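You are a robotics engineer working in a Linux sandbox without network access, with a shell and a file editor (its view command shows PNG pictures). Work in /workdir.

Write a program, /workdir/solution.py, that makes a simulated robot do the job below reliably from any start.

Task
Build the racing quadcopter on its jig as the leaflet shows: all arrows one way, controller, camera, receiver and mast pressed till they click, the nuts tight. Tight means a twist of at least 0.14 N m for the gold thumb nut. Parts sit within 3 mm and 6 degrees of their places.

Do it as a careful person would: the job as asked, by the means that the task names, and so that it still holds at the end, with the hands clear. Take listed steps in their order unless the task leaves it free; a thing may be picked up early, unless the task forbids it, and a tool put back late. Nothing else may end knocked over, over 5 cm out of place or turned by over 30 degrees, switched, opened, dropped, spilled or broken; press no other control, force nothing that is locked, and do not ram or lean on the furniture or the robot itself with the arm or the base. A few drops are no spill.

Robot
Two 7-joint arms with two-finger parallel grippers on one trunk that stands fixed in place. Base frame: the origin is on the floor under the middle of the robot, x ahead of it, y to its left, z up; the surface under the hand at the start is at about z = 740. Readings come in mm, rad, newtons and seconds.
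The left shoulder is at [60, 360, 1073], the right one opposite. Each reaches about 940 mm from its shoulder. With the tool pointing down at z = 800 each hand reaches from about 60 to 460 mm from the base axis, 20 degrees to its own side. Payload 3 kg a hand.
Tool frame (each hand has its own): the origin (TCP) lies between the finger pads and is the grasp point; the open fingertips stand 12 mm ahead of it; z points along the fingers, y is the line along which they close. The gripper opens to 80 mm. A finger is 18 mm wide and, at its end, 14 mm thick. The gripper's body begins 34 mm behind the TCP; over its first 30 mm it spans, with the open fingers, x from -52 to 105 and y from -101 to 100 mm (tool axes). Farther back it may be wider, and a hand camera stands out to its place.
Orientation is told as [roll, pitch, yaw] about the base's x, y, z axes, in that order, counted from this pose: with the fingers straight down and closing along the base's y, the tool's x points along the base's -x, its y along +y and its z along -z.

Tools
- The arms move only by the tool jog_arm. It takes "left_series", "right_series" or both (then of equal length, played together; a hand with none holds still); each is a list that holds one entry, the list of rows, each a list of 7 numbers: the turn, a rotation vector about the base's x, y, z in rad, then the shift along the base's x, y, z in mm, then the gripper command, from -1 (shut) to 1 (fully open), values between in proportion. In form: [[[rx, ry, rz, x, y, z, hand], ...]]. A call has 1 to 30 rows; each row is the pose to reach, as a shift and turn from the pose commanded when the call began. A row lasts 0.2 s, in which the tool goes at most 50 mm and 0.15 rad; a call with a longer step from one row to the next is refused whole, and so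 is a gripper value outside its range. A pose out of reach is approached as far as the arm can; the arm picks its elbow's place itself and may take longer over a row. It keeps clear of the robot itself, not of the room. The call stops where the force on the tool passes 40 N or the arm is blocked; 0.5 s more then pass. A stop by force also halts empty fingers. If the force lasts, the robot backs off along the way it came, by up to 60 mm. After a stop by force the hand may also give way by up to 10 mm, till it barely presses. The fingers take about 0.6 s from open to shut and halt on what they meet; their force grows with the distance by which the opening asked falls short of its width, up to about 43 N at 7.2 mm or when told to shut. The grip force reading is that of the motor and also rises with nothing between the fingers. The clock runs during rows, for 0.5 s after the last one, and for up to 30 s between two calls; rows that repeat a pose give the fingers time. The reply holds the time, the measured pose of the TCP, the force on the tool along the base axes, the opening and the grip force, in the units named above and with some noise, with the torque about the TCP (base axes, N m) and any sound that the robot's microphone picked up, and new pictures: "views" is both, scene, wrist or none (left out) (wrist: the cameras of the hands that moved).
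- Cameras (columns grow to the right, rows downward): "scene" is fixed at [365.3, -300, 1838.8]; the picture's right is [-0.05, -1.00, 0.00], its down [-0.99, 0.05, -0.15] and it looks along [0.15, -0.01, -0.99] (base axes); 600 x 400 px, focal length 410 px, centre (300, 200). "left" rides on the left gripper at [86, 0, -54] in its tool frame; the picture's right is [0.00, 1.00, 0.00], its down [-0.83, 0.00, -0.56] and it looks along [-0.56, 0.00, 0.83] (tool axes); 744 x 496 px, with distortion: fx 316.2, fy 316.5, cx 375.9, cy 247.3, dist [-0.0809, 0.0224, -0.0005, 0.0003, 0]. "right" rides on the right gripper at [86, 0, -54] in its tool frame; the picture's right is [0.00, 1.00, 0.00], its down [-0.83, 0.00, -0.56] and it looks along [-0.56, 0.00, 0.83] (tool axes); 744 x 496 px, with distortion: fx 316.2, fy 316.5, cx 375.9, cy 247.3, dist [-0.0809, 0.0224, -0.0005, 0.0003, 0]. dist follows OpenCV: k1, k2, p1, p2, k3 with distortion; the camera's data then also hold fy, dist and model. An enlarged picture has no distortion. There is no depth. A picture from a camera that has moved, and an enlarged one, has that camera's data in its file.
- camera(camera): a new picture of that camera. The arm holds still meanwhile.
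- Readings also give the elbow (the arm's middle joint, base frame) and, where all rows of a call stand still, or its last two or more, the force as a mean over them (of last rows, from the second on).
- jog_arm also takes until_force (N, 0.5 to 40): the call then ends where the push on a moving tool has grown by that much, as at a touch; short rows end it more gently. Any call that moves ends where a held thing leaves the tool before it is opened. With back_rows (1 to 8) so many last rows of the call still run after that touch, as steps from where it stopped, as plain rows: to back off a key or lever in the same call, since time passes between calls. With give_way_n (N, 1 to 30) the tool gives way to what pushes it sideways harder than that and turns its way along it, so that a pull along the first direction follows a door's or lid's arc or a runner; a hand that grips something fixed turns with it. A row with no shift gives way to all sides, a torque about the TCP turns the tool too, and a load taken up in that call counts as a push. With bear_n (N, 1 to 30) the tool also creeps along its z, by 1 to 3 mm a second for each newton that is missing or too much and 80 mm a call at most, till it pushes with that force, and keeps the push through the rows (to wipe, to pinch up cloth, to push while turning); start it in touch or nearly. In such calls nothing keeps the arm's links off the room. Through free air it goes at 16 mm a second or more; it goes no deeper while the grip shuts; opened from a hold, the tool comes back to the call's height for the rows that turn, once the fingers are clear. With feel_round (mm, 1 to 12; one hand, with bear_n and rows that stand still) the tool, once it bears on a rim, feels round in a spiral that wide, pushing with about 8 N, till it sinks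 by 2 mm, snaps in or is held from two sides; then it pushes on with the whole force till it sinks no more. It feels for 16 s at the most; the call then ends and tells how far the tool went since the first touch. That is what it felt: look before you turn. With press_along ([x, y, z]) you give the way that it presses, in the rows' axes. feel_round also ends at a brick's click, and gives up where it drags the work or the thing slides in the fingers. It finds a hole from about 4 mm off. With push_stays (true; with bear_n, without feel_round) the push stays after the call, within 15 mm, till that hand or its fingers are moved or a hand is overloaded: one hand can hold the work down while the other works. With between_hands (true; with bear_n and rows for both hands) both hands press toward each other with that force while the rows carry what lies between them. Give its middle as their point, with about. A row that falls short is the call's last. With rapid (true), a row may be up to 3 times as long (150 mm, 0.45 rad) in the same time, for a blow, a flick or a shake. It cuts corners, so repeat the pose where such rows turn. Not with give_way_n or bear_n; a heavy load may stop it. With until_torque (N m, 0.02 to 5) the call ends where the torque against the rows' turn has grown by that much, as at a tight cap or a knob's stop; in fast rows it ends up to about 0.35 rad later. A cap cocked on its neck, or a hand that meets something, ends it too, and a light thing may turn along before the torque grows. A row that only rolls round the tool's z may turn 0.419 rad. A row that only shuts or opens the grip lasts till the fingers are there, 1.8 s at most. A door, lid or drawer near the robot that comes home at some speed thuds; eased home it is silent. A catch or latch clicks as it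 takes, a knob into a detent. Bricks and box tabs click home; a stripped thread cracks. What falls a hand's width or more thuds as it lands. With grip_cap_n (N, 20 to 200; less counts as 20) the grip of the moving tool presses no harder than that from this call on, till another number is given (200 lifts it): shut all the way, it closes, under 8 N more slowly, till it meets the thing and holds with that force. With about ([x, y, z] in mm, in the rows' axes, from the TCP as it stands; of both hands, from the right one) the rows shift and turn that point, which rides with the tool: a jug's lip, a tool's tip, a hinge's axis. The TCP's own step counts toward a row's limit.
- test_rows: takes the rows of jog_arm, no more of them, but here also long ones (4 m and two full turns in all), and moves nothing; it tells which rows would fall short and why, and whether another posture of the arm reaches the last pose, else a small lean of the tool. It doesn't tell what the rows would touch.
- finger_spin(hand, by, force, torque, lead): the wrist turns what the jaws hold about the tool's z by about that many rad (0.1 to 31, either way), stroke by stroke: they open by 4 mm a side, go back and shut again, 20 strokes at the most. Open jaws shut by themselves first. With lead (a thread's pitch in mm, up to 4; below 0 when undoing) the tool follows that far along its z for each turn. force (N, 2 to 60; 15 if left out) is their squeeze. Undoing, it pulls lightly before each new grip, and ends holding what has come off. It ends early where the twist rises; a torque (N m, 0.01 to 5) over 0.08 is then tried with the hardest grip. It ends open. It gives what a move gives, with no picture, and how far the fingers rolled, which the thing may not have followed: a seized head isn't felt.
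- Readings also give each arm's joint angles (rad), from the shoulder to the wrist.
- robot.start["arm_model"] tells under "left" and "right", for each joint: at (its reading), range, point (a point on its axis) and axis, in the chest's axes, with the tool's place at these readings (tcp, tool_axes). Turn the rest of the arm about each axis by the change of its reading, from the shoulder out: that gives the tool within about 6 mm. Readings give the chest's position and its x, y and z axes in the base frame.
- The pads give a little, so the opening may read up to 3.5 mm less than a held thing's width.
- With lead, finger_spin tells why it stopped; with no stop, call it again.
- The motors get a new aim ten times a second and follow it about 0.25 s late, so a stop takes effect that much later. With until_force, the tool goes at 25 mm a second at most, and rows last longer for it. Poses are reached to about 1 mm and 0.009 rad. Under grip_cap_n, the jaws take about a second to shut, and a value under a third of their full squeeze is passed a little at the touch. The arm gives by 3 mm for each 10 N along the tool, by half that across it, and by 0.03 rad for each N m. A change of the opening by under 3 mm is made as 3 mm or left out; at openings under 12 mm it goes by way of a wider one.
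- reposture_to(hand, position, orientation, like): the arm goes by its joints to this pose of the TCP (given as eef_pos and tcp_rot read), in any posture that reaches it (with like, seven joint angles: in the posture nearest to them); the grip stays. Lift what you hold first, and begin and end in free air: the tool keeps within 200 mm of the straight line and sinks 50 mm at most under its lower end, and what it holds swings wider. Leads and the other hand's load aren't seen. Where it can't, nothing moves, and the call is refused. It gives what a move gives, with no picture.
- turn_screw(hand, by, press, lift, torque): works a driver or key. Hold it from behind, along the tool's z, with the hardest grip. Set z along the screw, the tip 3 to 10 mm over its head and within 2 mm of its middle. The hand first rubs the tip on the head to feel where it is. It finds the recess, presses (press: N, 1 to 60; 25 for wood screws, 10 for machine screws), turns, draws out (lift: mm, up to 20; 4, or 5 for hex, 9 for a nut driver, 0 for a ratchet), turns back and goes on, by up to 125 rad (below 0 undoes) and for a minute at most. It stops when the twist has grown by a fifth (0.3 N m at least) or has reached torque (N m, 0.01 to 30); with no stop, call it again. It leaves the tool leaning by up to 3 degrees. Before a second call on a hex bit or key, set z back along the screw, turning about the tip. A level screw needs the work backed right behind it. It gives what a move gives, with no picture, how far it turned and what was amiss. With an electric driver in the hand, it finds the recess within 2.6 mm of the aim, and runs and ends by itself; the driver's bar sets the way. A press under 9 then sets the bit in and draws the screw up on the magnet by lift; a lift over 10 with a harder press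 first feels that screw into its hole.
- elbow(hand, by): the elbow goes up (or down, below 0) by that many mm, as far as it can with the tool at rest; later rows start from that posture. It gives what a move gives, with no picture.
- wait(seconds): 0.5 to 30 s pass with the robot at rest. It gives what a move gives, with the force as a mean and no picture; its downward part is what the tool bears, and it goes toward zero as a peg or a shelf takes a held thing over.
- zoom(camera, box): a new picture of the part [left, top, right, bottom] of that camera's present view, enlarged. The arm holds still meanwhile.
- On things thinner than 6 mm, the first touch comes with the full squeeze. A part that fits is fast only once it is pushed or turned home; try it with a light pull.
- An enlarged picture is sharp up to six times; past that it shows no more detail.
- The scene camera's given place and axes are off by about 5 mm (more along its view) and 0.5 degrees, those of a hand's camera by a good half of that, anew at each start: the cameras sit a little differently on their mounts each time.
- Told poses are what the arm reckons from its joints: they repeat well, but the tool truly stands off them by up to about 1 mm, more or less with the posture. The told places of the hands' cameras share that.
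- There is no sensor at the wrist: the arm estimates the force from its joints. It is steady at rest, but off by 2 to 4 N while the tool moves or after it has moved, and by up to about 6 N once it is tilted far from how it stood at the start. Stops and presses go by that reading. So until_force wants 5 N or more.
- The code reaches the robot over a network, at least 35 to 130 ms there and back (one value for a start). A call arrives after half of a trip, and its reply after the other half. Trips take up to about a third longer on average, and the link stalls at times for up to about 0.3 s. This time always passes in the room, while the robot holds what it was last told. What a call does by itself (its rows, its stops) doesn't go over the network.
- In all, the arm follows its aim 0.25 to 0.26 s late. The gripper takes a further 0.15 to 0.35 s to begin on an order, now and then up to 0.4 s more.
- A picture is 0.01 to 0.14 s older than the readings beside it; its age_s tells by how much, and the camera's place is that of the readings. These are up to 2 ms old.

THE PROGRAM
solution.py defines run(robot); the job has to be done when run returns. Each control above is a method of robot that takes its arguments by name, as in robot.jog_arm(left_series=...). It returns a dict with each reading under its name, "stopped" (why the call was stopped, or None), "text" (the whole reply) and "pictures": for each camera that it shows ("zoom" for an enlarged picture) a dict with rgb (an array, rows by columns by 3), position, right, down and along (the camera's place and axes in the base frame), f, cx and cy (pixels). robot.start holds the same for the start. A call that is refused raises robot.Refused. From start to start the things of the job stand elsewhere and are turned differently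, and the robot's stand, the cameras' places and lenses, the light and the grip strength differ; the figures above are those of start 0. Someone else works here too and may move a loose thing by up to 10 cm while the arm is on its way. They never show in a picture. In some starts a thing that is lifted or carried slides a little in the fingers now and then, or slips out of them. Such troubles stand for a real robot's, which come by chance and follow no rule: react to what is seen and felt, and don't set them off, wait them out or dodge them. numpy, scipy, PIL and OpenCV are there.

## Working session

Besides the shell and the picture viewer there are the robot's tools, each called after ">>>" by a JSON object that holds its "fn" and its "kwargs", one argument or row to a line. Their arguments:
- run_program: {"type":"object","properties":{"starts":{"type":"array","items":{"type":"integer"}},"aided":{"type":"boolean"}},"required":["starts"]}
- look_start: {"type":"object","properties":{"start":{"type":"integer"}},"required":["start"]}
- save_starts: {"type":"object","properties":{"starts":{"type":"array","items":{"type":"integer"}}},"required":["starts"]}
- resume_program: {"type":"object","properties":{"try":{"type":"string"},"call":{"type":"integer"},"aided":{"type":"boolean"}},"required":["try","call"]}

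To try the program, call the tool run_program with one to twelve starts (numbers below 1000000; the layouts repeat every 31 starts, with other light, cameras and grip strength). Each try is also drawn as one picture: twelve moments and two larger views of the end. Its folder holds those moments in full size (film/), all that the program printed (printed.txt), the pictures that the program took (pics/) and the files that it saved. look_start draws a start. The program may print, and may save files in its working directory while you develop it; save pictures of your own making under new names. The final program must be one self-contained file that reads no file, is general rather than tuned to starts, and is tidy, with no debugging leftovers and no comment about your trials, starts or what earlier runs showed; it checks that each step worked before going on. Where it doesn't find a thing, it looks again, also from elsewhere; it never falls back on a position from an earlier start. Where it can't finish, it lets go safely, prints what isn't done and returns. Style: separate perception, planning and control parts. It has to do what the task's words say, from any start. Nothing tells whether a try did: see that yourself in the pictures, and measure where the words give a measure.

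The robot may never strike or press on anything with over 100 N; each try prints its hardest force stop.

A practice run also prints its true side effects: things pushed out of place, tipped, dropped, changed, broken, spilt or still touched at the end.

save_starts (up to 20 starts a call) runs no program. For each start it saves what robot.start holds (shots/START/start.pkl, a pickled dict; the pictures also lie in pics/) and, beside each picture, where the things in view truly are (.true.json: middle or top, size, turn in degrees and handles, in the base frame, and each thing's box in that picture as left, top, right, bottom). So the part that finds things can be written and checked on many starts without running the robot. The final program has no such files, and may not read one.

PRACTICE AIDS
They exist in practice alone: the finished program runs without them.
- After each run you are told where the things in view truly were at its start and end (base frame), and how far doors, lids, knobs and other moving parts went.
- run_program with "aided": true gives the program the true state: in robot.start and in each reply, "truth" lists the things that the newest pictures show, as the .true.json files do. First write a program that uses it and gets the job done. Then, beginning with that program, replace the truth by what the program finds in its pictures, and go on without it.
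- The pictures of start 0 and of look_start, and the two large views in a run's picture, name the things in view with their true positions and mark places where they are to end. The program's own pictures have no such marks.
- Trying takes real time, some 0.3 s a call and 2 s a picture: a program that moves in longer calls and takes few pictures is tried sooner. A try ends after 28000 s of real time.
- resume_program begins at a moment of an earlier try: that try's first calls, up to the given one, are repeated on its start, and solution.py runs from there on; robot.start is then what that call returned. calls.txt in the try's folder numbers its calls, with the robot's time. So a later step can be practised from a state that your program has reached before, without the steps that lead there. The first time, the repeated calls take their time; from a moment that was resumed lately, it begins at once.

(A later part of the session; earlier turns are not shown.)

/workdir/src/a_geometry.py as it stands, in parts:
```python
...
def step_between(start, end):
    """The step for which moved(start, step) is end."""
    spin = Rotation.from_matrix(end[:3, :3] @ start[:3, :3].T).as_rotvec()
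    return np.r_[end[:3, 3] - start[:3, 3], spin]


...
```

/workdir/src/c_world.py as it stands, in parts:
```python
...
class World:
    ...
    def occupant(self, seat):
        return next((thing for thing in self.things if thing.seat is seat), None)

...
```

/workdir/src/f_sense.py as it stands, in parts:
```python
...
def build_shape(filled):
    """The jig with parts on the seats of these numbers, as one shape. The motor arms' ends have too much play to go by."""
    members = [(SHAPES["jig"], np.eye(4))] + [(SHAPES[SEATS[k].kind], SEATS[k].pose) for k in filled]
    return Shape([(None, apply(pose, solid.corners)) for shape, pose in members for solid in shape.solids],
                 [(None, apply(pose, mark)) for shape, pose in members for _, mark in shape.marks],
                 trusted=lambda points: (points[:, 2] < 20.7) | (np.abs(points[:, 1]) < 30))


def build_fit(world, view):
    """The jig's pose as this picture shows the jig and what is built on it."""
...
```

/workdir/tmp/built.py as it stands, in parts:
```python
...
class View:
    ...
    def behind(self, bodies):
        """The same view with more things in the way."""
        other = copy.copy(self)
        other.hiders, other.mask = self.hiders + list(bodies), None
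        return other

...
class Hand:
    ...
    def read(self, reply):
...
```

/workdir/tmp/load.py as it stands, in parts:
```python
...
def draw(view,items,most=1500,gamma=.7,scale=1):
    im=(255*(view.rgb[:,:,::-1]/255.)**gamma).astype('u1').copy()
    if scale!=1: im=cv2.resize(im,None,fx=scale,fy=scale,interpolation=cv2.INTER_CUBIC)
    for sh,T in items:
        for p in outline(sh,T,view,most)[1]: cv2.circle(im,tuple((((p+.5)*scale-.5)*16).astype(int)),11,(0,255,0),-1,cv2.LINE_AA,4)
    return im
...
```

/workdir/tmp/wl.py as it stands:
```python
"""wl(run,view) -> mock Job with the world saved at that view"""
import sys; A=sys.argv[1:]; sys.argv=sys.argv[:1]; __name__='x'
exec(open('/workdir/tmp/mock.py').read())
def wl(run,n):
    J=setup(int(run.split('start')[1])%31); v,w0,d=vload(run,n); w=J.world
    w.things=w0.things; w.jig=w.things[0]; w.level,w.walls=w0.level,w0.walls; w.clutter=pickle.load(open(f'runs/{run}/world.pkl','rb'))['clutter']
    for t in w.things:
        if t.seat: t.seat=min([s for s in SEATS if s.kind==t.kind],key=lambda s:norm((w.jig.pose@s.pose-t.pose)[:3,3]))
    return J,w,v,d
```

>>> {"fn": "run_program", "kwargs": {
  "starts": [177,178,179,189,190,191,192,193,194,195,196,197],
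  "aided": true
}}

```text
start 177: the program ran to its end; ended at 1571 s after 787 calls; force stops 0; side effects: none; picture: runs/033_start177/film.png
truly, at the start (base frame, mm): bottom plate middle [768.0, -43.0, 781.0], turned -94.0 degrees; orange motor arm middle [691.0, -517.0, 757.0], turned -83.0 degrees; orange motor arm middle [489.0, -187.0, 757.0], turned 59.0 degrees; white motor arm middle [635.0, -500.0, 757.0], turned -90.0 degrees; white motor arm middle [770.0, -501.0, 757.0], turned -103.0 degrees; grey deck plate middle [550.0, -25.0, 762.0], turned 34.0 degrees; blue power board middle [897.0, -565.0, 744.0], turned -120.0 degrees; purple standoff middle [656.0, -337.0, 761.0], turned -50.0 degrees; purple standoff middle [819.0, 63.0, 755.0], turned 5.0 degrees; purple standoff middle [688.0, 117.0, 761.0], turned 129.0 degrees; purple standoff middle [774.0, 71.0, 755.0], turned 52.0 degrees; top plate middle [673.0, -36.0, 761.0], turned -94.0 degrees; red flight controller middle [427.0, -623.0, 745.0], turned 110.0 degrees; yellow nose camera middle [483.0, -418.0, 749.0], turned -87.0 degrees; green tail receiver middle [877.0, -642.0, 748.0], turned -149.0 degrees; white compass mast middle [876.0, -9.0, 762.0], turned 5.0 degrees
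truly, at the end (base frame, mm): bottom plate middle [700.0, -273.0, 784.0], turned -90.0 degrees; orange motor arm middle [754.0, -342.0, 778.0], turned -45.0 degrees; orange motor arm middle [647.0, -342.0, 778.0], turned -134.0 degrees; white motor arm middle [647.0, -198.0, 778.0], turned 135.0 degrees; white motor arm middle [754.0, -198.0, 778.0], turned 45.0 degrees; grey deck plate middle [700.0, -272.0, 777.0], turned -90.0 degrees; blue power board middle [701.0, -266.0, 774.0], turned -90.0 degrees; purple standoff middle [678.0, -230.0, 784.0], turned -67.0 degrees; purple standoff middle [679.0, -310.0, 784.0], turned 129.0 degrees; purple standoff middle [722.0, -230.0, 784.0], turned -3.0 degrees; top plate middle [700.0, -272.0, 805.0], turned -90.0 degrees; red flight controller middle [701.0, -270.0, 784.0], turned -90.0 degrees; yellow nose camera middle [701.0, -335.0, 781.0], turned -90.0 degrees; green tail receiver middle [700.0, -202.0, 777.0], turned -89.0 degrees; white compass mast middle [700.0, -270.0, 824.0], turned -13.0 degrees; gold thumb nut middle [722.0, -230.0, 808.0], turned 85.0 degrees

start 178: the program ran to its end; ended at 1638 s after 871 calls; force stops 0; side effects: none; picture: runs/033_start178/film.png
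truly, at the start (base frame, mm): bottom plate middle [740.0, -10.0, 781.0], turned -101.0 degrees; orange motor arm middle [637.0, -468.0, 757.0], turned -92.0 degrees; orange motor arm middle [472.0, -205.0, 757.0], turned 73.0 degrees; white motor arm middle [576.0, -439.0, 757.0], turned 93.0 degrees; white motor arm middle [747.0, -434.0, 757.0], turned 75.0 degrees; grey deck plate middle [432.0, 7.0, 751.0], turned -2.0 degrees; blue power board middle [713.0, -571.0, 744.0], turned -169.0 degrees; purple standoff middle [472.0, 92.0, 755.0], turned -118.0 degrees; purple standoff middle [888.0, 74.0, 755.0], turned 168.0 degrees; purple standoff middle [760.0, 192.0, 755.0], turned -102.0 degrees; purple standoff middle [750.0, 146.0, 755.0], turned 13.0 degrees; top plate middle [646.0, 7.0, 761.0], turned -101.0 degrees; red flight controller middle [490.0, -325.0, 745.0], turned 128.0 degrees; yellow nose camera middle [918.0, -471.0, 749.0], turned 30.0 degrees; green tail receiver middle [324.0, -475.0, 748.0], turned -96.0 degrees; white compass mast middle [834.0, 156.0, 762.0], turned 98.0 degrees
truly, at the end (base frame, mm): bottom plate middle [650.0, -222.0, 784.0], turned -90.0 degrees; orange motor arm middle [597.0, -293.0, 778.0], turned -134.0 degrees; orange motor arm middle [705.0, -291.0, 778.0], turned -44.0 degrees; white motor arm middle [596.0, -147.0, 778.0], turned 135.0 degrees; white motor arm middle [704.0, -148.0, 778.0], turned 45.0 degrees; grey deck plate middle [650.0, -222.0, 777.0], turned -90.0 degrees; blue power board middle [651.0, -216.0, 774.0], turned -90.0 degrees; purple standoff middle [629.0, -260.0, 784.0], turned -73.0 degrees; purple standoff middle [628.0, -180.0, 784.0], turned -156.0 degrees; purple standoff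 middle [672.0, -180.0, 784.0], turned 54.0 degrees; top plate middle [650.0, -222.0, 805.0], turned -90.0 degrees; red flight controller middle [651.0, -220.0, 784.0], turned -90.0 degrees; yellow nose camera middle [651.0, -285.0, 781.0], turned -90.0 degrees; green tail receiver middle [650.0, -153.0, 777.0], turned -89.0 degrees; white compass mast middle [650.0, -220.0, 824.0], turned 97.0 degrees; gold thumb nut middle [672.0, -260.0, 808.0], turned 82.0 degrees
1575 not there mast [834. 157. 761.]

start 179: the program ran to its end; ended at 1658 s after 818 calls; force stops 0; side effects: none; picture: runs/033_start179/film.png
truly, at the start (base frame, mm): bottom plate middle [864.0, 155.0, 769.0], turned 180.0 degrees; orange motor arm middle [840.0, -187.0, 757.0], turned 97.0 degrees; orange motor arm middle [565.0, -529.0, 757.0], turned 161.0 degrees; white motor arm middle [415.0, -263.0, 757.0], turned 5.0 degrees; white motor arm middle [724.0, -421.0, 757.0], turned -81.0 degrees; grey deck plate middle [605.0, 68.0, 766.0], turned -90.0 degrees; blue power board middle [828.0, -404.0, 744.0], turned -19.0 degrees; purple standoff middle [510.0, 133.0, 755.0], turned -66.0 degrees; purple standoff middle [503.0, -116.0, 755.0], turned 13.0 degrees; purple standoff middle [685.0, 244.0, 755.0], turned 174.0 degrees; purple standoff middle [799.0, -18.0, 755.0], turned 122.0 degrees; top plate middle [707.0, 46.0, 761.0], turned -67.0 degrees; red flight controller middle [464.0, -391.0, 745.0], turned 82.0 degrees; yellow nose camera middle [929.0, -491.0, 749.0], turned 24.0 degrees; green tail receiver middle [788.0, -469.0, 748.0], turned 37.0 degrees; white compass mast middle [872.0, 78.0, 762.0], turned 70.0 degrees
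truly, at the end (base frame, mm): bottom plate middle [700.0, -172.0, 784.0], turned -90.0 degrees; orange motor arm middle [647.0, -242.0, 778.0], turned -135.0 degrees; orange motor arm middle [754.0, -241.0, 778.0], turned -45.0 degrees; white motor arm middle [648.0, -97.0, 778.0], turned 133.0 degrees; white motor arm middle [755.0, -99.0, 778.0], turned 44.0 degrees; grey deck plate middle [700.0, -172.0, 777.0], turned -90.0 degrees; blue power board middle [700.0, -165.0, 774.0], turned -89.0 degrees; purple standoff middle [722.0, -129.0, 784.0], turned -131.0 degrees; purple standoff middle [722.0, -210.0, 784.0], turned 68.0 degrees; purple standoff middle [679.0, -130.0, 784.0], turned 90.0 degrees; purple standoff middle [678.0, -210.0, 784.0], turned 158.0 degrees; top plate middle [700.0, -172.0, 805.0], turned -90.0 degrees; red flight controller middle [700.0, -170.0, 784.0], turned -90.0 degrees; yellow nose camera middle [700.0, -235.0, 781.0], turned -90.0 degrees; green tail receiver middle [699.0, -102.0, 777.0], turned -90.0 degrees; white compass mast middle [700.0, -169.0, 824.0], turned 66.0 degrees
757 no entry nut 9.1

start 189: the program ran to its end; ended at 1745 s after 924 calls; force stops 0; side effects: none; picture: runs/033_start189/film.png
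truly, at the start (base frame, mm): bottom plate middle [740.0, 97.0, 781.0], turned -99.0 degrees; orange motor arm middle [719.0, -382.0, 757.0], turned 82.0 degrees; orange motor arm middle [594.0, -390.0, 757.0], turned -66.0 degrees; white motor arm middle [726.0, -267.0, 757.0], turned -173.0 degrees; white motor arm middle [430.0, -363.0, 757.0], turned 49.0 degrees; grey deck plate middle [430.0, 96.0, 751.0], turned 107.0 degrees; blue power board middle [461.0, -477.0, 744.0], turned 71.0 degrees; purple standoff middle [505.0, -41.0, 755.0], turned -50.0 degrees; purple standoff middle [842.0, 271.0, 755.0], turned -135.0 degrees; purple standoff middle [713.0, -167.0, 761.0], turned 45.0 degrees; purple standoff middle [430.0, 287.0, 755.0], turned -129.0 degrees; top plate middle [466.0, -153.0, 749.0], turned -172.0 degrees; red flight controller middle [822.0, -391.0, 745.0], turned 92.0 degrees; yellow nose camera middle [415.0, -244.0, 749.0], turned -47.0 degrees; green tail receiver middle [717.0, -483.0, 748.0], turned 168.0 degrees; white compass mast middle [784.0, 241.0, 762.0], turned -154.0 degrees
truly, at the end (base frame, mm): bottom plate middle [650.0, -122.0, 784.0], turned -90.0 degrees; orange motor arm middle [598.0, -193.0, 778.0], turned -133.0 degrees; orange motor arm middle [705.0, -191.0, 778.0], turned -44.0 degrees; white motor arm middle [596.0, -48.0, 778.0], turned 135.0 degrees; white motor arm middle [704.0, -48.0, 778.0], turned 45.0 degrees; grey deck plate middle [651.0, -122.0, 777.0], turned -90.0 degrees; blue power board middle [651.0, -115.0, 774.0], turned -89.0 degrees; purple standoff middle [629.0, -160.0, 784.0], turned -10.0 degrees; purple standoff middle [672.0, -80.0, 784.0], turned -129.0 degrees; purple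 standoff middle [628.0, -80.0, 784.0], turned 173.0 degrees; top plate middle [650.0, -122.0, 805.0], turned -90.0 degrees; red flight controller middle [651.0, -120.0, 784.0], turned -89.0 degrees; green tail receiver middle [650.0, -52.0, 777.0], turned -90.0 degrees; white compass mast middle [650.0, -120.0, 824.0], turned -148.0 degrees; gold thumb nut middle [672.0, -160.0, 808.0], turned 85.0 degrees; gold thumb nut middle [628.0, -160.0, 808.0], turned -99.0 degrees
227 dropped bottom plate [600. -60. 822.]
448 dropped deck plate [590. -27. 891.]
1305 no entry nut 9.8
1318 felt nut [-2.29 -0.13  5.71] stopped in row 2 (right hand): it sank and bears again, or is held from two sides; the commanded pose is now the measured one

start 190: the program ran to its end; ended at 1674 s after 920 calls; force stops 0; side effects: none; picture: runs/033_start190/film.png
truly, at the start (base frame, mm): bottom plate middle [478.0, -3.0, 766.0], turned -88.0 degrees; orange motor arm middle [651.0, -376.0, 757.0], turned -89.0 degrees; orange motor arm middle [361.0, -248.0, 757.0], turned -45.0 degrees; white motor arm middle [839.0, -435.0, 757.0], turned -87.0 degrees; white motor arm middle [742.0, -364.0, 757.0], turned -60.0 degrees; grey deck plate middle [515.0, 199.0, 761.0], turned -166.0 degrees; blue power board middle [370.0, -402.0, 744.0], turned -13.0 degrees; purple standoff middle [673.0, 287.0, 755.0], turned -105.0 degrees; purple standoff middle [832.0, 199.0, 755.0], turned 99.0 degrees; purple standoff middle [781.0, 208.0, 755.0], turned 43.0 degrees; purple standoff middle [616.0, -141.0, 761.0], turned -114.0 degrees; top plate middle [669.0, 60.0, 760.0], turned 83.0 degrees; red flight controller middle [588.0, -332.0, 745.0], turned -179.0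 degrees; yellow nose camera middle [436.0, -503.0, 749.0], turned 149.0 degrees; green tail receiver middle [483.0, -438.0, 748.0], turned -106.0 degrees; white compass mast middle [737.0, 268.0, 762.0], turned -112.0 degrees
truly, at the end (base frame, mm): bottom plate middle [650.0, -122.0, 784.0], turned -90.0 degrees; orange motor arm middle [704.0, -192.0, 778.0], turned -45.0 degrees; orange motor arm middle [598.0, -193.0, 778.0], turned -133.0 degrees; white motor arm middle [596.0, -48.0, 778.0], turned 136.0 degrees; white motor arm middle [704.0, -48.0, 778.0], turned 45.0 degrees; grey deck plate middle [651.0, -122.0, 777.0], turned -90.0 degrees; blue power board middle [651.0, -115.0, 774.0], turned -89.0 degrees; purple standoff middle [629.0, -80.0, 784.0], turned -154.0 degrees; purple standoff middle [672.0, -79.0, 784.0], turned 171.0 degrees; purple standoff middle [629.0, -160.0, 784.0], turned -66.0 degrees; top plate middle [651.0, -122.0, 805.0], turned -90.0 degrees; red flight controller middle [651.0, -120.0, 784.0], turned -89.0 degrees; yellow nose camera middle [651.0, -185.0, 781.0], turned -90.0 degrees; green tail receiver middle [650.0, -52.0, 777.0], turned -89.0 degrees; white compass mast middle [651.0, -120.0, 824.0], turned -116.0 degrees; gold thumb nut middle [628.0, -160.0, 808.0], turned 113.0 degrees
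82 dropped top plate [573. 103. 837.]
266 dropped white arm [ 836. -384.  989.]
404 dropped deck plate [487.  62. 837.]

start 191: the program ran to its end; ended at 1654 s after 896 calls; force stops 0; side effects: none; picture: runs/033_start191/film.png
truly, at the start (base frame, mm): bottom plate middle [759.0, 110.0, 781.0], turned -87.0 degrees; orange motor arm middle [818.0, -416.0, 757.0], turned -11.0 degrees; orange motor arm middle [361.0, -232.0, 757.0], turned -104.0 degrees; white motor arm middle [598.0, -356.0, 757.0], turned -104.0 degrees; white motor arm middle [691.0, -322.0, 757.0], turned -115.0 degrees; grey deck plate middle [586.0, 39.0, 765.0], turned -59.0 degrees; blue power board middle [579.0, -479.0, 744.0], turned -176.0 degrees; purple standoff middle [566.0, 288.0, 755.0], turned 31.0 degrees; purple standoff middle [769.0, 225.0, 755.0], turned 170.0 degrees; purple standoff middle [411.0, 96.0, 755.0], turned -177.0 degrees; purple standoff middle [383.0, -72.0, 755.0], turned -3.0 degrees; top plate middle [511.0, -153.0, 750.0], turned 34.0 degrees; red flight controller middle [693.0, -446.0, 745.0], turned -56.0 degrees; yellow nose camera middle [459.0, -336.0, 749.0], turned -79.0 degrees; green tail receiver middle [428.0, -469.0, 748.0], turned 23.0 degrees; white compass mast middle [893.0, 301.0, 762.0], turned -37.0 degrees
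truly, at the end (base frame, mm): bottom plate middle [650.0, -122.0, 784.0], turned -90.0 degrees; orange motor arm middle [704.0, -192.0, 778.0], turned -45.0 degrees; orange motor arm middle [597.0, -192.0, 778.0], turned -135.0 degrees; white motor arm middle [597.0, -48.0, 778.0], turned 135.0 degrees; white motor arm middle [704.0, -48.0, 778.0], turned 45.0 degrees; grey deck plate middle [650.0, -122.0, 777.0], turned -90.0 degrees; blue power board middle [650.0, -115.0, 774.0], turned -90.0 degrees; purple standoff middle [629.0, -79.0, 784.0], turned -50.0 degrees; purple standoff middle [673.0, -80.0, 784.0], turned 157.0 degrees; purple standoff middle [629.0, -159.0, 784.0], turned -147.0 degrees; top plate middle [650.0, -122.0, 805.0], turned -90.0 degrees; red flight controller middle [650.0, -119.0, 784.0], turned -90.0 degrees; green tail receiver middle [650.0, -52.0, 777.0], turned -90.0 degrees; white compass mast middle [650.0, -120.0, 824.0], turned -98.0 degrees; gold thumb nut middle [628.0, -159.0, 808.0], turned -116.0 degrees; gold thumb nut middle [672.0, -79.0, 808.0], turned -72.0 degrees
184 dropped orange arm [ 804. -412.  765.]

start 192: the program ran to its end; ended at 1779 s after 969 calls; force stops 0; side effects: none; picture: runs/033_start192/film.png
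truly, at the start (base frame, mm): bottom plate middle [735.0, 103.0, 781.0], turned -94.0 degrees; orange motor arm middle [646.0, -367.0, 757.0], turned -81.0 degrees; orange motor arm middle [436.0, -324.0, 757.0], turned -63.0 degrees; white motor arm middle [516.0, -333.0, 757.0], turned -89.0 degrees; white motor arm middle [707.0, -339.0, 757.0], turned -91.0 degrees; grey deck plate middle [518.0, -128.0, 756.0], turned -134.0 degrees; blue power board middle [903.0, -404.0, 744.0], turned 159.0 degrees; purple standoff middle [678.0, -94.0, 761.0], turned 27.0 degrees; purple standoff middle [804.0, 180.0, 755.0], turned -161.0 degrees; purple standoff middle [872.0, 182.0, 755.0], turned -15.0 degrees; purple standoff middle [405.0, 81.0, 755.0], turned 112.0 degrees; top plate middle [609.0, 115.0, 761.0], turned 50.0 degrees; red flight controller middle [548.0, -484.0, 745.0], turned -12.0 degrees; yellow nose camera middle [758.0, -326.0, 749.0], turned -162.0 degrees; green tail receiver middle [675.0, -505.0, 748.0], turned 20.0 degrees; white compass mast middle [823.0, 271.0, 762.0], turned -22.0 degrees
truly, at the end (base frame, mm): bottom plate middle [650.0, -123.0, 784.0], turned -90.0 degrees; orange motor arm middle [704.0, -192.0, 778.0], turned -45.0 degrees; orange motor arm middle [597.0, -192.0, 778.0], turned -134.0 degrees; white motor arm middle [596.0, -48.0, 778.0], turned 135.0 degrees; white motor arm middle [704.0, -48.0, 778.0], turned 45.0 degrees; grey deck plate middle [650.0, -123.0, 777.0], turned -90.0 degrees; blue power board middle [650.0, -116.0, 774.0], turned -90.0 degrees; purple standoff middle [672.0, -160.0, 784.0], turned -117.0 degrees; purple standoff middle [672.0, -80.0, 784.0], turned -123.0 degrees; purple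 standoff middle [628.0, -80.0, 784.0], turned -67.0 degrees; purple standoff middle [629.0, -160.0, 784.0], turned 149.0 degrees; top plate middle [650.0, -123.0, 805.0], turned -90.0 degrees; red flight controller middle [650.0, -120.0, 784.0], turned -90.0 degrees; green tail receiver middle [650.0, -53.0, 777.0], turned -90.0 degrees; white compass mast middle [650.0, -120.0, 824.0], turned -54.0 degrees; gold thumb nut middle [672.0, -160.0, 808.0], turned 115.0 degrees
173 dropped nut [ 580. -344.  764.]
306 dropped bottom plate [ 513. -121.  890.]
1742 not there mast [464. -30. 762.]

start 193: the program ran to its end; ended at 1565 s after 818 calls; force stops 0; side effects: none; picture: runs/033_start193/film.png
truly, at the start (base frame, mm): bottom plate middle [733.0, 102.0, 781.0], turned -103.0 degrees; orange motor arm middle [645.0, -350.0, 757.0], turned -90.0 degrees; orange motor arm middle [542.0, -450.0, 757.0], turned 139.0 degrees; white motor arm middle [447.0, -227.0, 757.0], turned 93.0 degrees; white motor arm middle [695.0, -317.0, 757.0], turned 87.0 degrees; grey deck plate middle [454.0, 219.0, 751.0], turned -63.0 degrees; blue power board middle [901.0, -459.0, 744.0], turned 127.0 degrees; purple standoff middle [451.0, 73.0, 755.0], turned -19.0 degrees; purple standoff middle [504.0, -8.0, 755.0], turned 147.0 degrees; purple standoff middle [606.0, -63.0, 761.0], turned 104.0 degrees; purple standoff middle [512.0, -101.0, 755.0], turned 46.0 degrees; top plate middle [617.0, 82.0, 761.0], turned 105.0 degrees; red flight controller middle [781.0, -305.0, 745.0], turned -119.0 degrees; yellow nose camera middle [712.0, -474.0, 749.0], turned -162.0 degrees; green tail receiver middle [386.0, -277.0, 748.0], turned -92.0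 degrees; white compass mast middle [863.0, 201.0, 762.0], turned -96.0 degrees
truly, at the end (base frame, mm): bottom plate middle [650.0, -122.0, 784.0], turned -90.0 degrees; orange motor arm middle [705.0, -191.0, 778.0], turned -45.0 degrees; orange motor arm middle [597.0, -192.0, 778.0], turned -135.0 degrees; white motor arm middle [596.0, -47.0, 778.0], turned 135.0 degrees; white motor arm middle [704.0, -47.0, 778.0], turned 45.0 degrees; grey deck plate middle [650.0, -122.0, 777.0], turned -90.0 degrees; blue power board middle [651.0, -115.0, 774.0], turned -90.0 degrees; purple standoff middle [628.0, -80.0, 784.0], turned -8.0 degrees; purple standoff middle [629.0, -160.0, 784.0], turned 145.0 degrees; top plate middle [650.0, -122.0, 805.0], turned -90.0 degrees; red flight controller middle [651.0, -120.0, 784.0], turned -89.0 degrees; yellow nose camera middle [651.0, -185.0, 781.0], turned -90.0 degrees; green tail receiver middle [650.0, -52.0, 777.0], turned -89.0 degrees; white compass mast middle [650.0, -120.0, 824.0], turned -91.0 degrees; gold thumb nut middle [672.0, -160.0, 808.0], turned 29.0 degrees; gold thumb nut middle [628.0, -80.0, 808.0], turned -152.0 degrees
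746 not there nut [ 538. -296.  746.]

start 194: the program ran to its end; ended at 1621 s after 862 calls; force stops 0; side effects: none; picture: runs/033_start194/film.png
truly, at the start (base frame, mm): bottom plate middle [578.0, 182.0, 775.0], turned -2.0 degrees; orange motor arm middle [655.0, -339.0, 757.0], turned -28.0 degrees; orange motor arm middle [445.0, -112.0, 757.0], turned 161.0 degrees; white motor arm middle [416.0, -283.0, 757.0], turned -92.0 degrees; white motor arm middle [525.0, -371.0, 757.0], turned -106.0 degrees; grey deck plate middle [432.0, 241.0, 751.0], turned -92.0 degrees; blue power board middle [876.0, -460.0, 744.0], turned 36.0 degrees; purple standoff middle [920.0, 204.0, 755.0], turned 137.0 degrees; purple standoff middle [789.0, -143.0, 755.0], turned -98.0 degrees; purple standoff middle [595.0, 297.0, 755.0], turned -136.0 degrees; purple standoff middle [645.0, 5.0, 761.0], turned 18.0 degrees; top plate middle [535.0, 25.0, 755.0], turned -134.0 degrees; red flight controller middle [781.0, -207.0, 745.0], turned 12.0 degrees; yellow nose camera middle [572.0, -479.0, 749.0], turned 76.0 degrees; green tail receiver middle [631.0, -440.0, 748.0], turned 106.0 degrees; white compass mast middle [851.0, 181.0, 762.0], turned 172.0 degrees
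truly, at the end (base frame, mm): bottom plate middle [650.0, -122.0, 784.0], turned -90.0 degrees; orange motor arm middle [704.0, -191.0, 778.0], turned -45.0 degrees; orange motor arm middle [596.0, -191.0, 778.0], turned -135.0 degrees; white motor arm middle [597.0, -47.0, 778.0], turned 134.0 degrees; white motor arm middle [704.0, -48.0, 778.0], turned 45.0 degrees; grey deck plate middle [650.0, -122.0, 777.0], turned -90.0 degrees; blue power board middle [650.0, -115.0, 774.0], turned -90.0 degrees; purple standoff middle [672.0, -80.0, 784.0], turned 126.0 degrees; purple standoff middle [672.0, -159.0, 784.0], turned -38.0 degrees; purple standoff middle [628.0, -79.0, 784.0], turned -112.0 degrees; purple standoff middle [629.0, -159.0, 784.0], turned -50.0 degrees; top plate middle [650.0, -122.0, 805.0], turned -90.0 degrees; red flight controller middle [650.0, -120.0, 784.0], turned -90.0 degrees; green tail receiver middle [650.0, -52.0, 777.0], turned -90.0 degrees; white compass mast middle [650.0, -119.0, 824.0], turned 174.0 degrees; gold thumb nut middle [628.0, -80.0, 808.0], turned 132.0 degrees
787 no entry top plate 11.5
800 felt top plate [ 0.09  2.94 -0.1 ] stopped in row 2 (right hand): it sank and bears again, or is held from two sides; the commanded pose is now the measured one

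start 195: the program ran to its end; ended at 1757 s after 913 calls; force stops 0; side effects: none; picture: runs/033_start195/film.png
truly, at the start (base frame, mm): bottom plate middle [759.0, -4.0, 781.0], turned -93.0 degrees; orange motor arm middle [642.0, -433.0, 757.0], turned 87.0 degrees; orange motor arm middle [425.0, -447.0, 757.0], turned 158.0 degrees; white motor arm middle [560.0, -459.0, 757.0], turned -87.0 degrees; white motor arm middle [696.0, -453.0, 757.0], turned -91.0 degrees; grey deck plate middle [525.0, 45.0, 766.0], turned 172.0 degrees; blue power board middle [754.0, -388.0, 744.0], turned 91.0 degrees; purple standoff middle [468.0, -17.0, 755.0], turned 90.0 degrees; purple standoff middle [600.0, 177.0, 755.0], turned 148.0 degrees; purple standoff middle [772.0, -121.0, 746.0], turned -89.0 degrees; purple standoff middle [393.0, -107.0, 755.0], turned -35.0 degrees; top plate middle [667.0, -22.0, 761.0], turned 86.0 degrees; red flight controller middle [720.0, -573.0, 745.0], turned -68.0 degrees; yellow nose camera middle [937.0, -480.0, 749.0], turned -55.0 degrees; green tail receiver middle [526.0, -570.0, 748.0], turned -39.0 degrees; white compass mast middle [430.0, 173.0, 762.0], turned -121.0 degrees
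truly, at the end (base frame, mm): bottom plate middle [650.0, -222.0, 784.0], turned -90.0 degrees; orange motor arm middle [596.0, -292.0, 778.0], turned -135.0 degrees; orange motor arm middle [704.0, -292.0, 778.0], turned -45.0 degrees; white motor arm middle [597.0, -147.0, 778.0], turned 134.0 degrees; white motor arm middle [704.0, -148.0, 778.0], turned 45.0 degrees; grey deck plate middle [650.0, -222.0, 777.0], turned -90.0 degrees; blue power board middle [650.0, -216.0, 774.0], turned -90.0 degrees; purple standoff middle [628.0, -180.0, 784.0], turned 82.0 degrees; purple standoff middle [672.0, -260.0, 784.0], turned -93.0 degrees; purple standoff middle [628.0, -260.0, 784.0], turned -14.0 degrees; top plate middle [650.0, -222.0, 805.0], turned -90.0 degrees; red flight controller middle [650.0, -220.0, 784.0], turned -90.0 degrees; yellow nose camera middle [650.0, -285.0, 781.0], turned -90.0 degrees; green tail receiver middle [650.0, -152.0, 777.0], turned -90.0 degrees; white compass mast middle [650.0, -220.0, 824.0], turned -126.0 degrees; gold thumb nut middle [628.0, -260.0, 808.0], turned -149.0 degrees
227 travel right no route [ 844. -465.  980.] [ 843. -468.  850.]
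283 not there orange arm [ 449. -480.  756.]

start 196: the program ran to its end; ended at 1595 s after 834 calls; force stops 0; side effects: none; picture: runs/033_start196/film.png
truly, at the start (base frame, mm): bottom plate middle [457.0, 97.0, 779.0], turned -99.0 degrees; orange motor arm middle [708.0, -297.0, 757.0], turned -9.0 degrees; orange motor arm middle [529.0, -359.0, 757.0], turned -88.0 degrees; white motor arm middle [608.0, -340.0, 757.0], turned -90.0 degrees; white motor arm middle [421.0, -323.0, 757.0], turned -120.0 degrees; grey deck plate middle [430.0, -91.0, 751.0], turned 122.0 degrees; blue power board middle [785.0, -199.0, 744.0], turned 59.0 degrees; purple standoff middle [657.0, -41.0, 761.0], turned -111.0 degrees; purple standoff middle [726.0, 248.0, 749.0], turned 2.0 degrees; purple standoff middle [636.0, 243.0, 761.0], turned 8.0 degrees; purple standoff middle [616.0, -79.0, 761.0], turned 146.0 degrees; top plate middle [853.0, 219.0, 752.0], turned -111.0 degrees; red flight controller middle [772.0, -399.0, 745.0], turned 3.0 degrees; yellow nose camera middle [417.0, -217.0, 749.0], turned -120.0 degrees; green tail receiver middle [468.0, -434.0, 748.0], turned -172.0 degrees; white compass mast middle [428.0, 250.0, 762.0], turned 43.0 degrees
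truly, at the end (base frame, mm): bottom plate middle [650.0, -123.0, 784.0], turned -90.0 degrees; orange motor arm middle [705.0, -191.0, 778.0], turned -44.0 degrees; orange motor arm middle [597.0, -193.0, 778.0], turned -134.0 degrees; white motor arm middle [704.0, -48.0, 778.0], turned 45.0 degrees; white motor arm middle [596.0, -48.0, 778.0], turned 135.0 degrees; grey deck plate middle [650.0, -122.0, 777.0], turned -90.0 degrees; blue power board middle [650.0, -116.0, 774.0], turned -90.0 degrees; purple standoff middle [628.0, -160.0, 784.0], turned 99.0 degrees; purple standoff middle [628.0, -80.0, 784.0], turned 96.0 degrees; purple standoff middle [672.0, -80.0, 784.0], turned 44.0 degrees; purple standoff middle [673.0, -160.0, 784.0], turned 131.0 degrees; top plate middle [650.0, -123.0, 805.0], turned -90.0 degrees; red flight controller middle [650.0, -120.0, 784.0], turned -90.0 degrees; green tail receiver middle [650.0, -53.0, 777.0], turned -89.0 degrees; white compass mast middle [650.0, -120.0, 824.0], turned 48.0 degrees; gold thumb nut middle [672.0, -80.0, 808.0], turned 54.0 degrees
278 not there deck plate [429. -90. 751.]
982 no entry nut 9.3
996 felt nut [-1.54 -0.53  5.24] stopped in row 2 (right hand): it sank and bears again, or is held from two sides; the commanded pose is now the measured one

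start 197: the program ran to its end; ended at 1831 s after 990 calls; force stops 0; side effects: none; picture: runs/033_start197/film.png
truly, at the start (base frame, mm): bottom plate middle [736.0, 104.0, 776.0], turned 149.0 degrees; orange motor arm middle [641.0, -455.0, 757.0], turned -90.0 degrees; orange motor arm middle [505.0, -461.0, 757.0], turned 86.0 degrees; white motor arm middle [566.0, -477.0, 757.0], turned -96.0 degrees; white motor arm middle [702.0, -482.0, 757.0], turned -100.0 degrees; grey deck plate middle [457.0, -164.0, 751.0], turned 49.0 degrees; blue power board middle [934.0, -501.0, 744.0], turned -161.0 degrees; purple standoff middle [588.0, -176.0, 761.0], turned 81.0 degrees; purple standoff middle [380.0, 172.0, 755.0], turned 61.0 degrees; purple standoff middle [431.0, 59.0, 755.0], turned -149.0 degrees; purple standoff middle [802.0, 191.0, 755.0], turned 105.0 degrees; top plate middle [508.0, 53.0, 756.0], turned 91.0 degrees; red flight controller middle [870.0, -581.0, 745.0], turned 120.0 degrees; yellow nose camera middle [482.0, -298.0, 749.0], turned 130.0 degrees; green tail receiver middle [366.0, -302.0, 748.0], turned 30.0 degrees; white compass mast middle [865.0, 66.0, 762.0], turned 1.0 degrees
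truly, at the end (base frame, mm): bottom plate middle [650.0, -223.0, 784.0], turned -90.0 degrees; orange motor arm middle [705.0, -291.0, 778.0], turned -45.0 degrees; orange motor arm middle [597.0, -293.0, 778.0], turned -134.0 degrees; white motor arm middle [596.0, -148.0, 778.0], turned 135.0 degrees; white motor arm middle [703.0, -148.0, 778.0], turned 46.0 degrees; grey deck plate middle [650.0, -222.0, 777.0], turned -90.0 degrees; blue power board middle [651.0, -215.0, 774.0], turned -90.0 degrees; purple standoff middle [673.0, -260.0, 784.0], turned 54.0 degrees; purple standoff middle [628.0, -180.0, 784.0], turned 2.0 degrees; purple standoff middle [629.0, -260.0, 784.0], turned -99.0 degrees; purple standoff middle [672.0, -180.0, 784.0], turned 142.0 degrees; top plate middle [650.0, -222.0, 805.0], turned -90.0 degrees; red flight controller middle [651.0, -220.0, 784.0], turned -90.0 degrees; yellow nose camera middle [651.0, -285.0, 781.0], turned -90.0 degrees; green tail receiver middle [650.0, -152.0, 777.0], turned -90.0 degrees; white compass mast middle [650.0, -220.0, 824.0], turned -8.0 degrees
```

```bash
cd /workdir; cp -r src bak/src_033; for s in 179 189 194 196; do echo == $s; grep -n -B9 -A9 "no entry" runs/033_start$s/log.txt | cut -c1-170 | head -24; done
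```

```text
== 179
363- 737.2 inspect nut 0.86 [-1.28 -0.23  0.34 -0.   -0.   -0.81]
364- 738.4 take nut right direct [0. 0. 8.] 0.0 [ 557.72 -304.64  753.77] 0 -100 427
365- 743.3 gripped 18.9 20.2
366-   view 93
367- 745.3   held nut 0.36 [-2.16  0.37 -0.53  0.03 -1.45 -0.01] 0.84 [ 0.41 -0.11 -2.52 -0.02  0.9   0.18]
368-   view 94
369- 752.2   held nut 0.85 [ 0.05 -0.01 -0.02  0.02 -0.15  0.01] 0.85 [ 0.08 -0.03 -0.06  0.11 -0.26  0.05]
370- 752.2   build 0.94 [ 0.01  0.2   0.46  0.   -0.01 -0.16]
371- 756.6   down [ 0.32  0.54  9.08  0.12 -0.15 -0.  ] [-0.2  0.6 -0.2]
372: 756.6 no entry nut 9.1
373-   view 95
374- 758.9   held nut 0.85 [ 0.02 -0.   -0.    0.   -0.01  0.01] 0.86 [-0.05 -0.    0.04  0.01 -0.03  0.01]
375- 758.9   build 0.94 [-0.14  0.22  0.51 -0.    0.   -0.19]
376- 764.9   down [-0.54 -0.07  5.44 -0.11  0.34 -0.  ] [-2.6  0.3  0.4]
377- 768.2   nut 18.9 [-1.35 -0.79 21.45]
378- 829.2   spun [-1.95 -0.49 16.35] None
379- 897.5   spun [-1.35 -0.69 12.95] None
380- 941.9   spun [-1.65 -0.29 13.55] the twist at the wrist rose to the torque asked for
381- 945.1 SEATED nut
== 189
474-1286.8 inspect nut 0.87 [ 1.01 -1.21 -0.01 -0.    0.   -0.76]
475-1288.0 take nut right direct [0. 0. 8.] 0.0 [480.63 -62.24 753.84] 0 -5 442
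476-1292.8 gripped 18.9 20.2
477-   view 122
478-1294.8   held nut 0.85 [ 0.3   0.04 -0.33  0.07  0.21  0.  ] 0.85 [ 0.62  0.01 -0.51  0.18  0.39 -0.01]
479-   view 123
480-1300.5   held nut 0.78 [ 1.8  -0.02  0.51  0.01  0.44  0.  ] 0.85 [ 0.13  0.01  1.54 -0.1   0.27 -0.02]
481-1300.5   build 0.9 [ 0.42  0.24 -0.17 -0.03 -0.07  0.12]
482-1304.9   down [ 0.01 -0.03  9.76  0.17  0.03  0.  ] [-2.6  0.3  0.6]
483:1304.9 no entry nut 9.8
484-   view 124
485-1307.1   held nut 0.81 [-0.59 -0.01  0.36  0.02 -0.04 -0.  ] 0.85 [-1.74  0.03  1.08 -0.14 -0.27 -0.05]
486-1307.1   build 0.91 [ 0.51  0.35 -0.27 -0.02 -0.04  0.06]
487-1317.6 felt nut [-2.29 -0.13  5.71] stopped in row 2 (right hand): it sank and bears again, or is held from two sides; the commanded pose is now the measured one
488-1317.6   down [ 0.    0.    5.71 -0.19  0.19 -0.06] [-0.3  2.6  0. ]
489-1320.5   nut 18.7 [-1.54  0.23 20.85]
490-1383.6   spun [ 0.36  0.73 19.25] None
491-1445.2   spun [ 0.06  1.13 18.25] None
492-1481.3   spun [ 0.46  0.03 17.35] the twist at the wrist rose to the torque asked for
== 194
357- 766.9 inspect top plate 0.83 [ 0.45  0.21  0.06 -0.15  0.3  -0.  ]
358- 768.1 take top plate right direct [-38.   0.   2.] 1.36 [562.07  53.63 765.86] -6 46 552
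359- 774.6 gripped 57.5 58
360-   view 95
361- 776.7   held top plate 0.94 [ 0.21  0.12  0.07 -0.55 -0.17  0.27] 0.94 [ 0.21  0.12  0.08 -0.55 -0.17  0.27]
362-   view 96
363- 781.2   held top plate 0.96 [-0.04  0.03 -0.05  0.05 -0.01 -0.  ] 0.96 [-0.04  0.03 -0.06  0.06 -0.01 -0.  ]
364- 781.2   build 0.91 [ 0.18 -1.76  0.23 -0.   -0.   -0.01]
365- 787.3   down [ 0.57  0.11 11.46  0.04 -0.15  0.13] [-1.6  0.8 -1. ]
366: 787.3 no entry top plate 11.5
367-   view 97
368- 789.5   held top plate 0.97 [ 0.01 -0.02 -0.06 -0.01  0.11  0.01] 0.97 [ 0.02 -0.02 -0.07 -0.01  0.11  0.01]
369- 789.5   build 0.9 [ 0.   -2.39  0.28 -0.01 -0.    0.02]
370- 800.2 felt top plate [ 0.09  2.94 -0.1 ] stopped in row 2 (right hand): it sank and bears again, or is held from two sides; the commanded pose is now the measured on
371- 800.2   down [ 0.    0.   -0.1  -0.06  0.02  0.09] [-1.  -0.2 -0.6]
372-   view 98
373- 803.1   build 0.9 [ 0.2  -0.11  0.29 -0.   -0.   -0.02]
374- 803.1   seated? top plate 0.9 [-0.13  0.66 -0.11  0.01  0.02  0.14]
375-   view 99
== 196
375- 965.6   close nut 0.51 0.39 168.6
376- 966.8 take nut right direct [0. 0. 8.] 0.0 [ 739.92 -457.05  754.25] 0 -63 609
377- 971.6 gripped 20.0 20.2
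378-   view 101
379- 973.5   held nut 0.82 [ 0.56  0.02 -0.56 -0.05  0.63  0.  ] 0.81 [ 0.89  0.02 -0.75 -0.07  0.79 -0.06]
380-   view 102
381- 977.7   held nut 0.79 [ 0.29 -0.04 -0.13 -0.04  0.18 -0.  ] 0.79 [ 0.54 -0.03 -0.27 -0.12  0.36  0.  ]
382- 977.7   build 0.83 [ 1.72 -0.49 -0.14  0.06  0.06  0.18]
383- 982.1   down [ 0.59 -0.8   9.33  0.15 -0.27 -0.06] [ 1.2  0.6 -0.8]
384: 982.1 no entry nut 9.3
385-   view 103
386- 984.3   held nut 0.77 [ 0.14 -0.   -0.09 -0.02  0.08 -0.  ] 0.77 [ 0.29  0.   -0.16 -0.06  0.22 -0.02]
387- 984.3   build 0.81 [ 1.47 -0.26  0.05  0.09  0.07  0.12]
388- 995.9 felt nut [-1.54 -0.53  5.24] stopped in row 2 (right hand): it sank and bears again, or is held from two sides; the commanded pose is now the measured one
389- 995.9   down [ 0.    0.    5.24  0.14 -0.42  0.  ] [ 2.8  0.1 -0.2]
390- 998.8   nut 20.0 [ 0.27 -0.58 20.63]
391-1060.7   spun [ 1.27 -0.68 18.23] None
392-1120.8   spun [ 1.57  0.12 17.03] None
393-1156.8   spun [ 1.47 -0.28 15.73] the twist at the wrist rose to the torque asked for
```

```bash
cd /workdir && export OMP_NUM_THREADS=1 && cat > tmp/d13.py <<'E'
exec(open('/workdir/tmp/wl.py').read())
import importlib
exec(open('/workdir/src/f_sense.py').read())
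ims=[]
for a in A:
    run,n=a.split(':'); J,w,v,d=wl(run,int(n))
    kind,hold=d['load'][:2]; vv=v.behind([(SHAPES[kind],d['tool']@hold)])
    f=build_fit(w,vv); sh=build_shape(tuple(k for k, seat in enumerate(SEATS) if w.occupant(seat)))
    print(a,f.score,step_between(w.jig.pose,f.pose)*[1,1,1,57,57,57])
    ims.append(np.hstack([draw(vv,[]),draw(vv,[(sh,f.pose)],1200)]))
cv2.imwrite('tmp/o.png',np.vstack(ims))
E
python3 tmp/d13.py 033_start194:96 033_start196:102 033_start189:123
```

```text
033_start194:96 0.9141602545793395 [ 0.18 -1.76  0.23 -0.   -0.   -0.01]
033_start196:102 0.8255403418196918 [ 1.72 -0.49 -0.14  0.06  0.06  0.18]
033_start189:123 0.8874097565667297 [ 0.4   0.23 -0.16 -0.03 -0.06  0.12]
```

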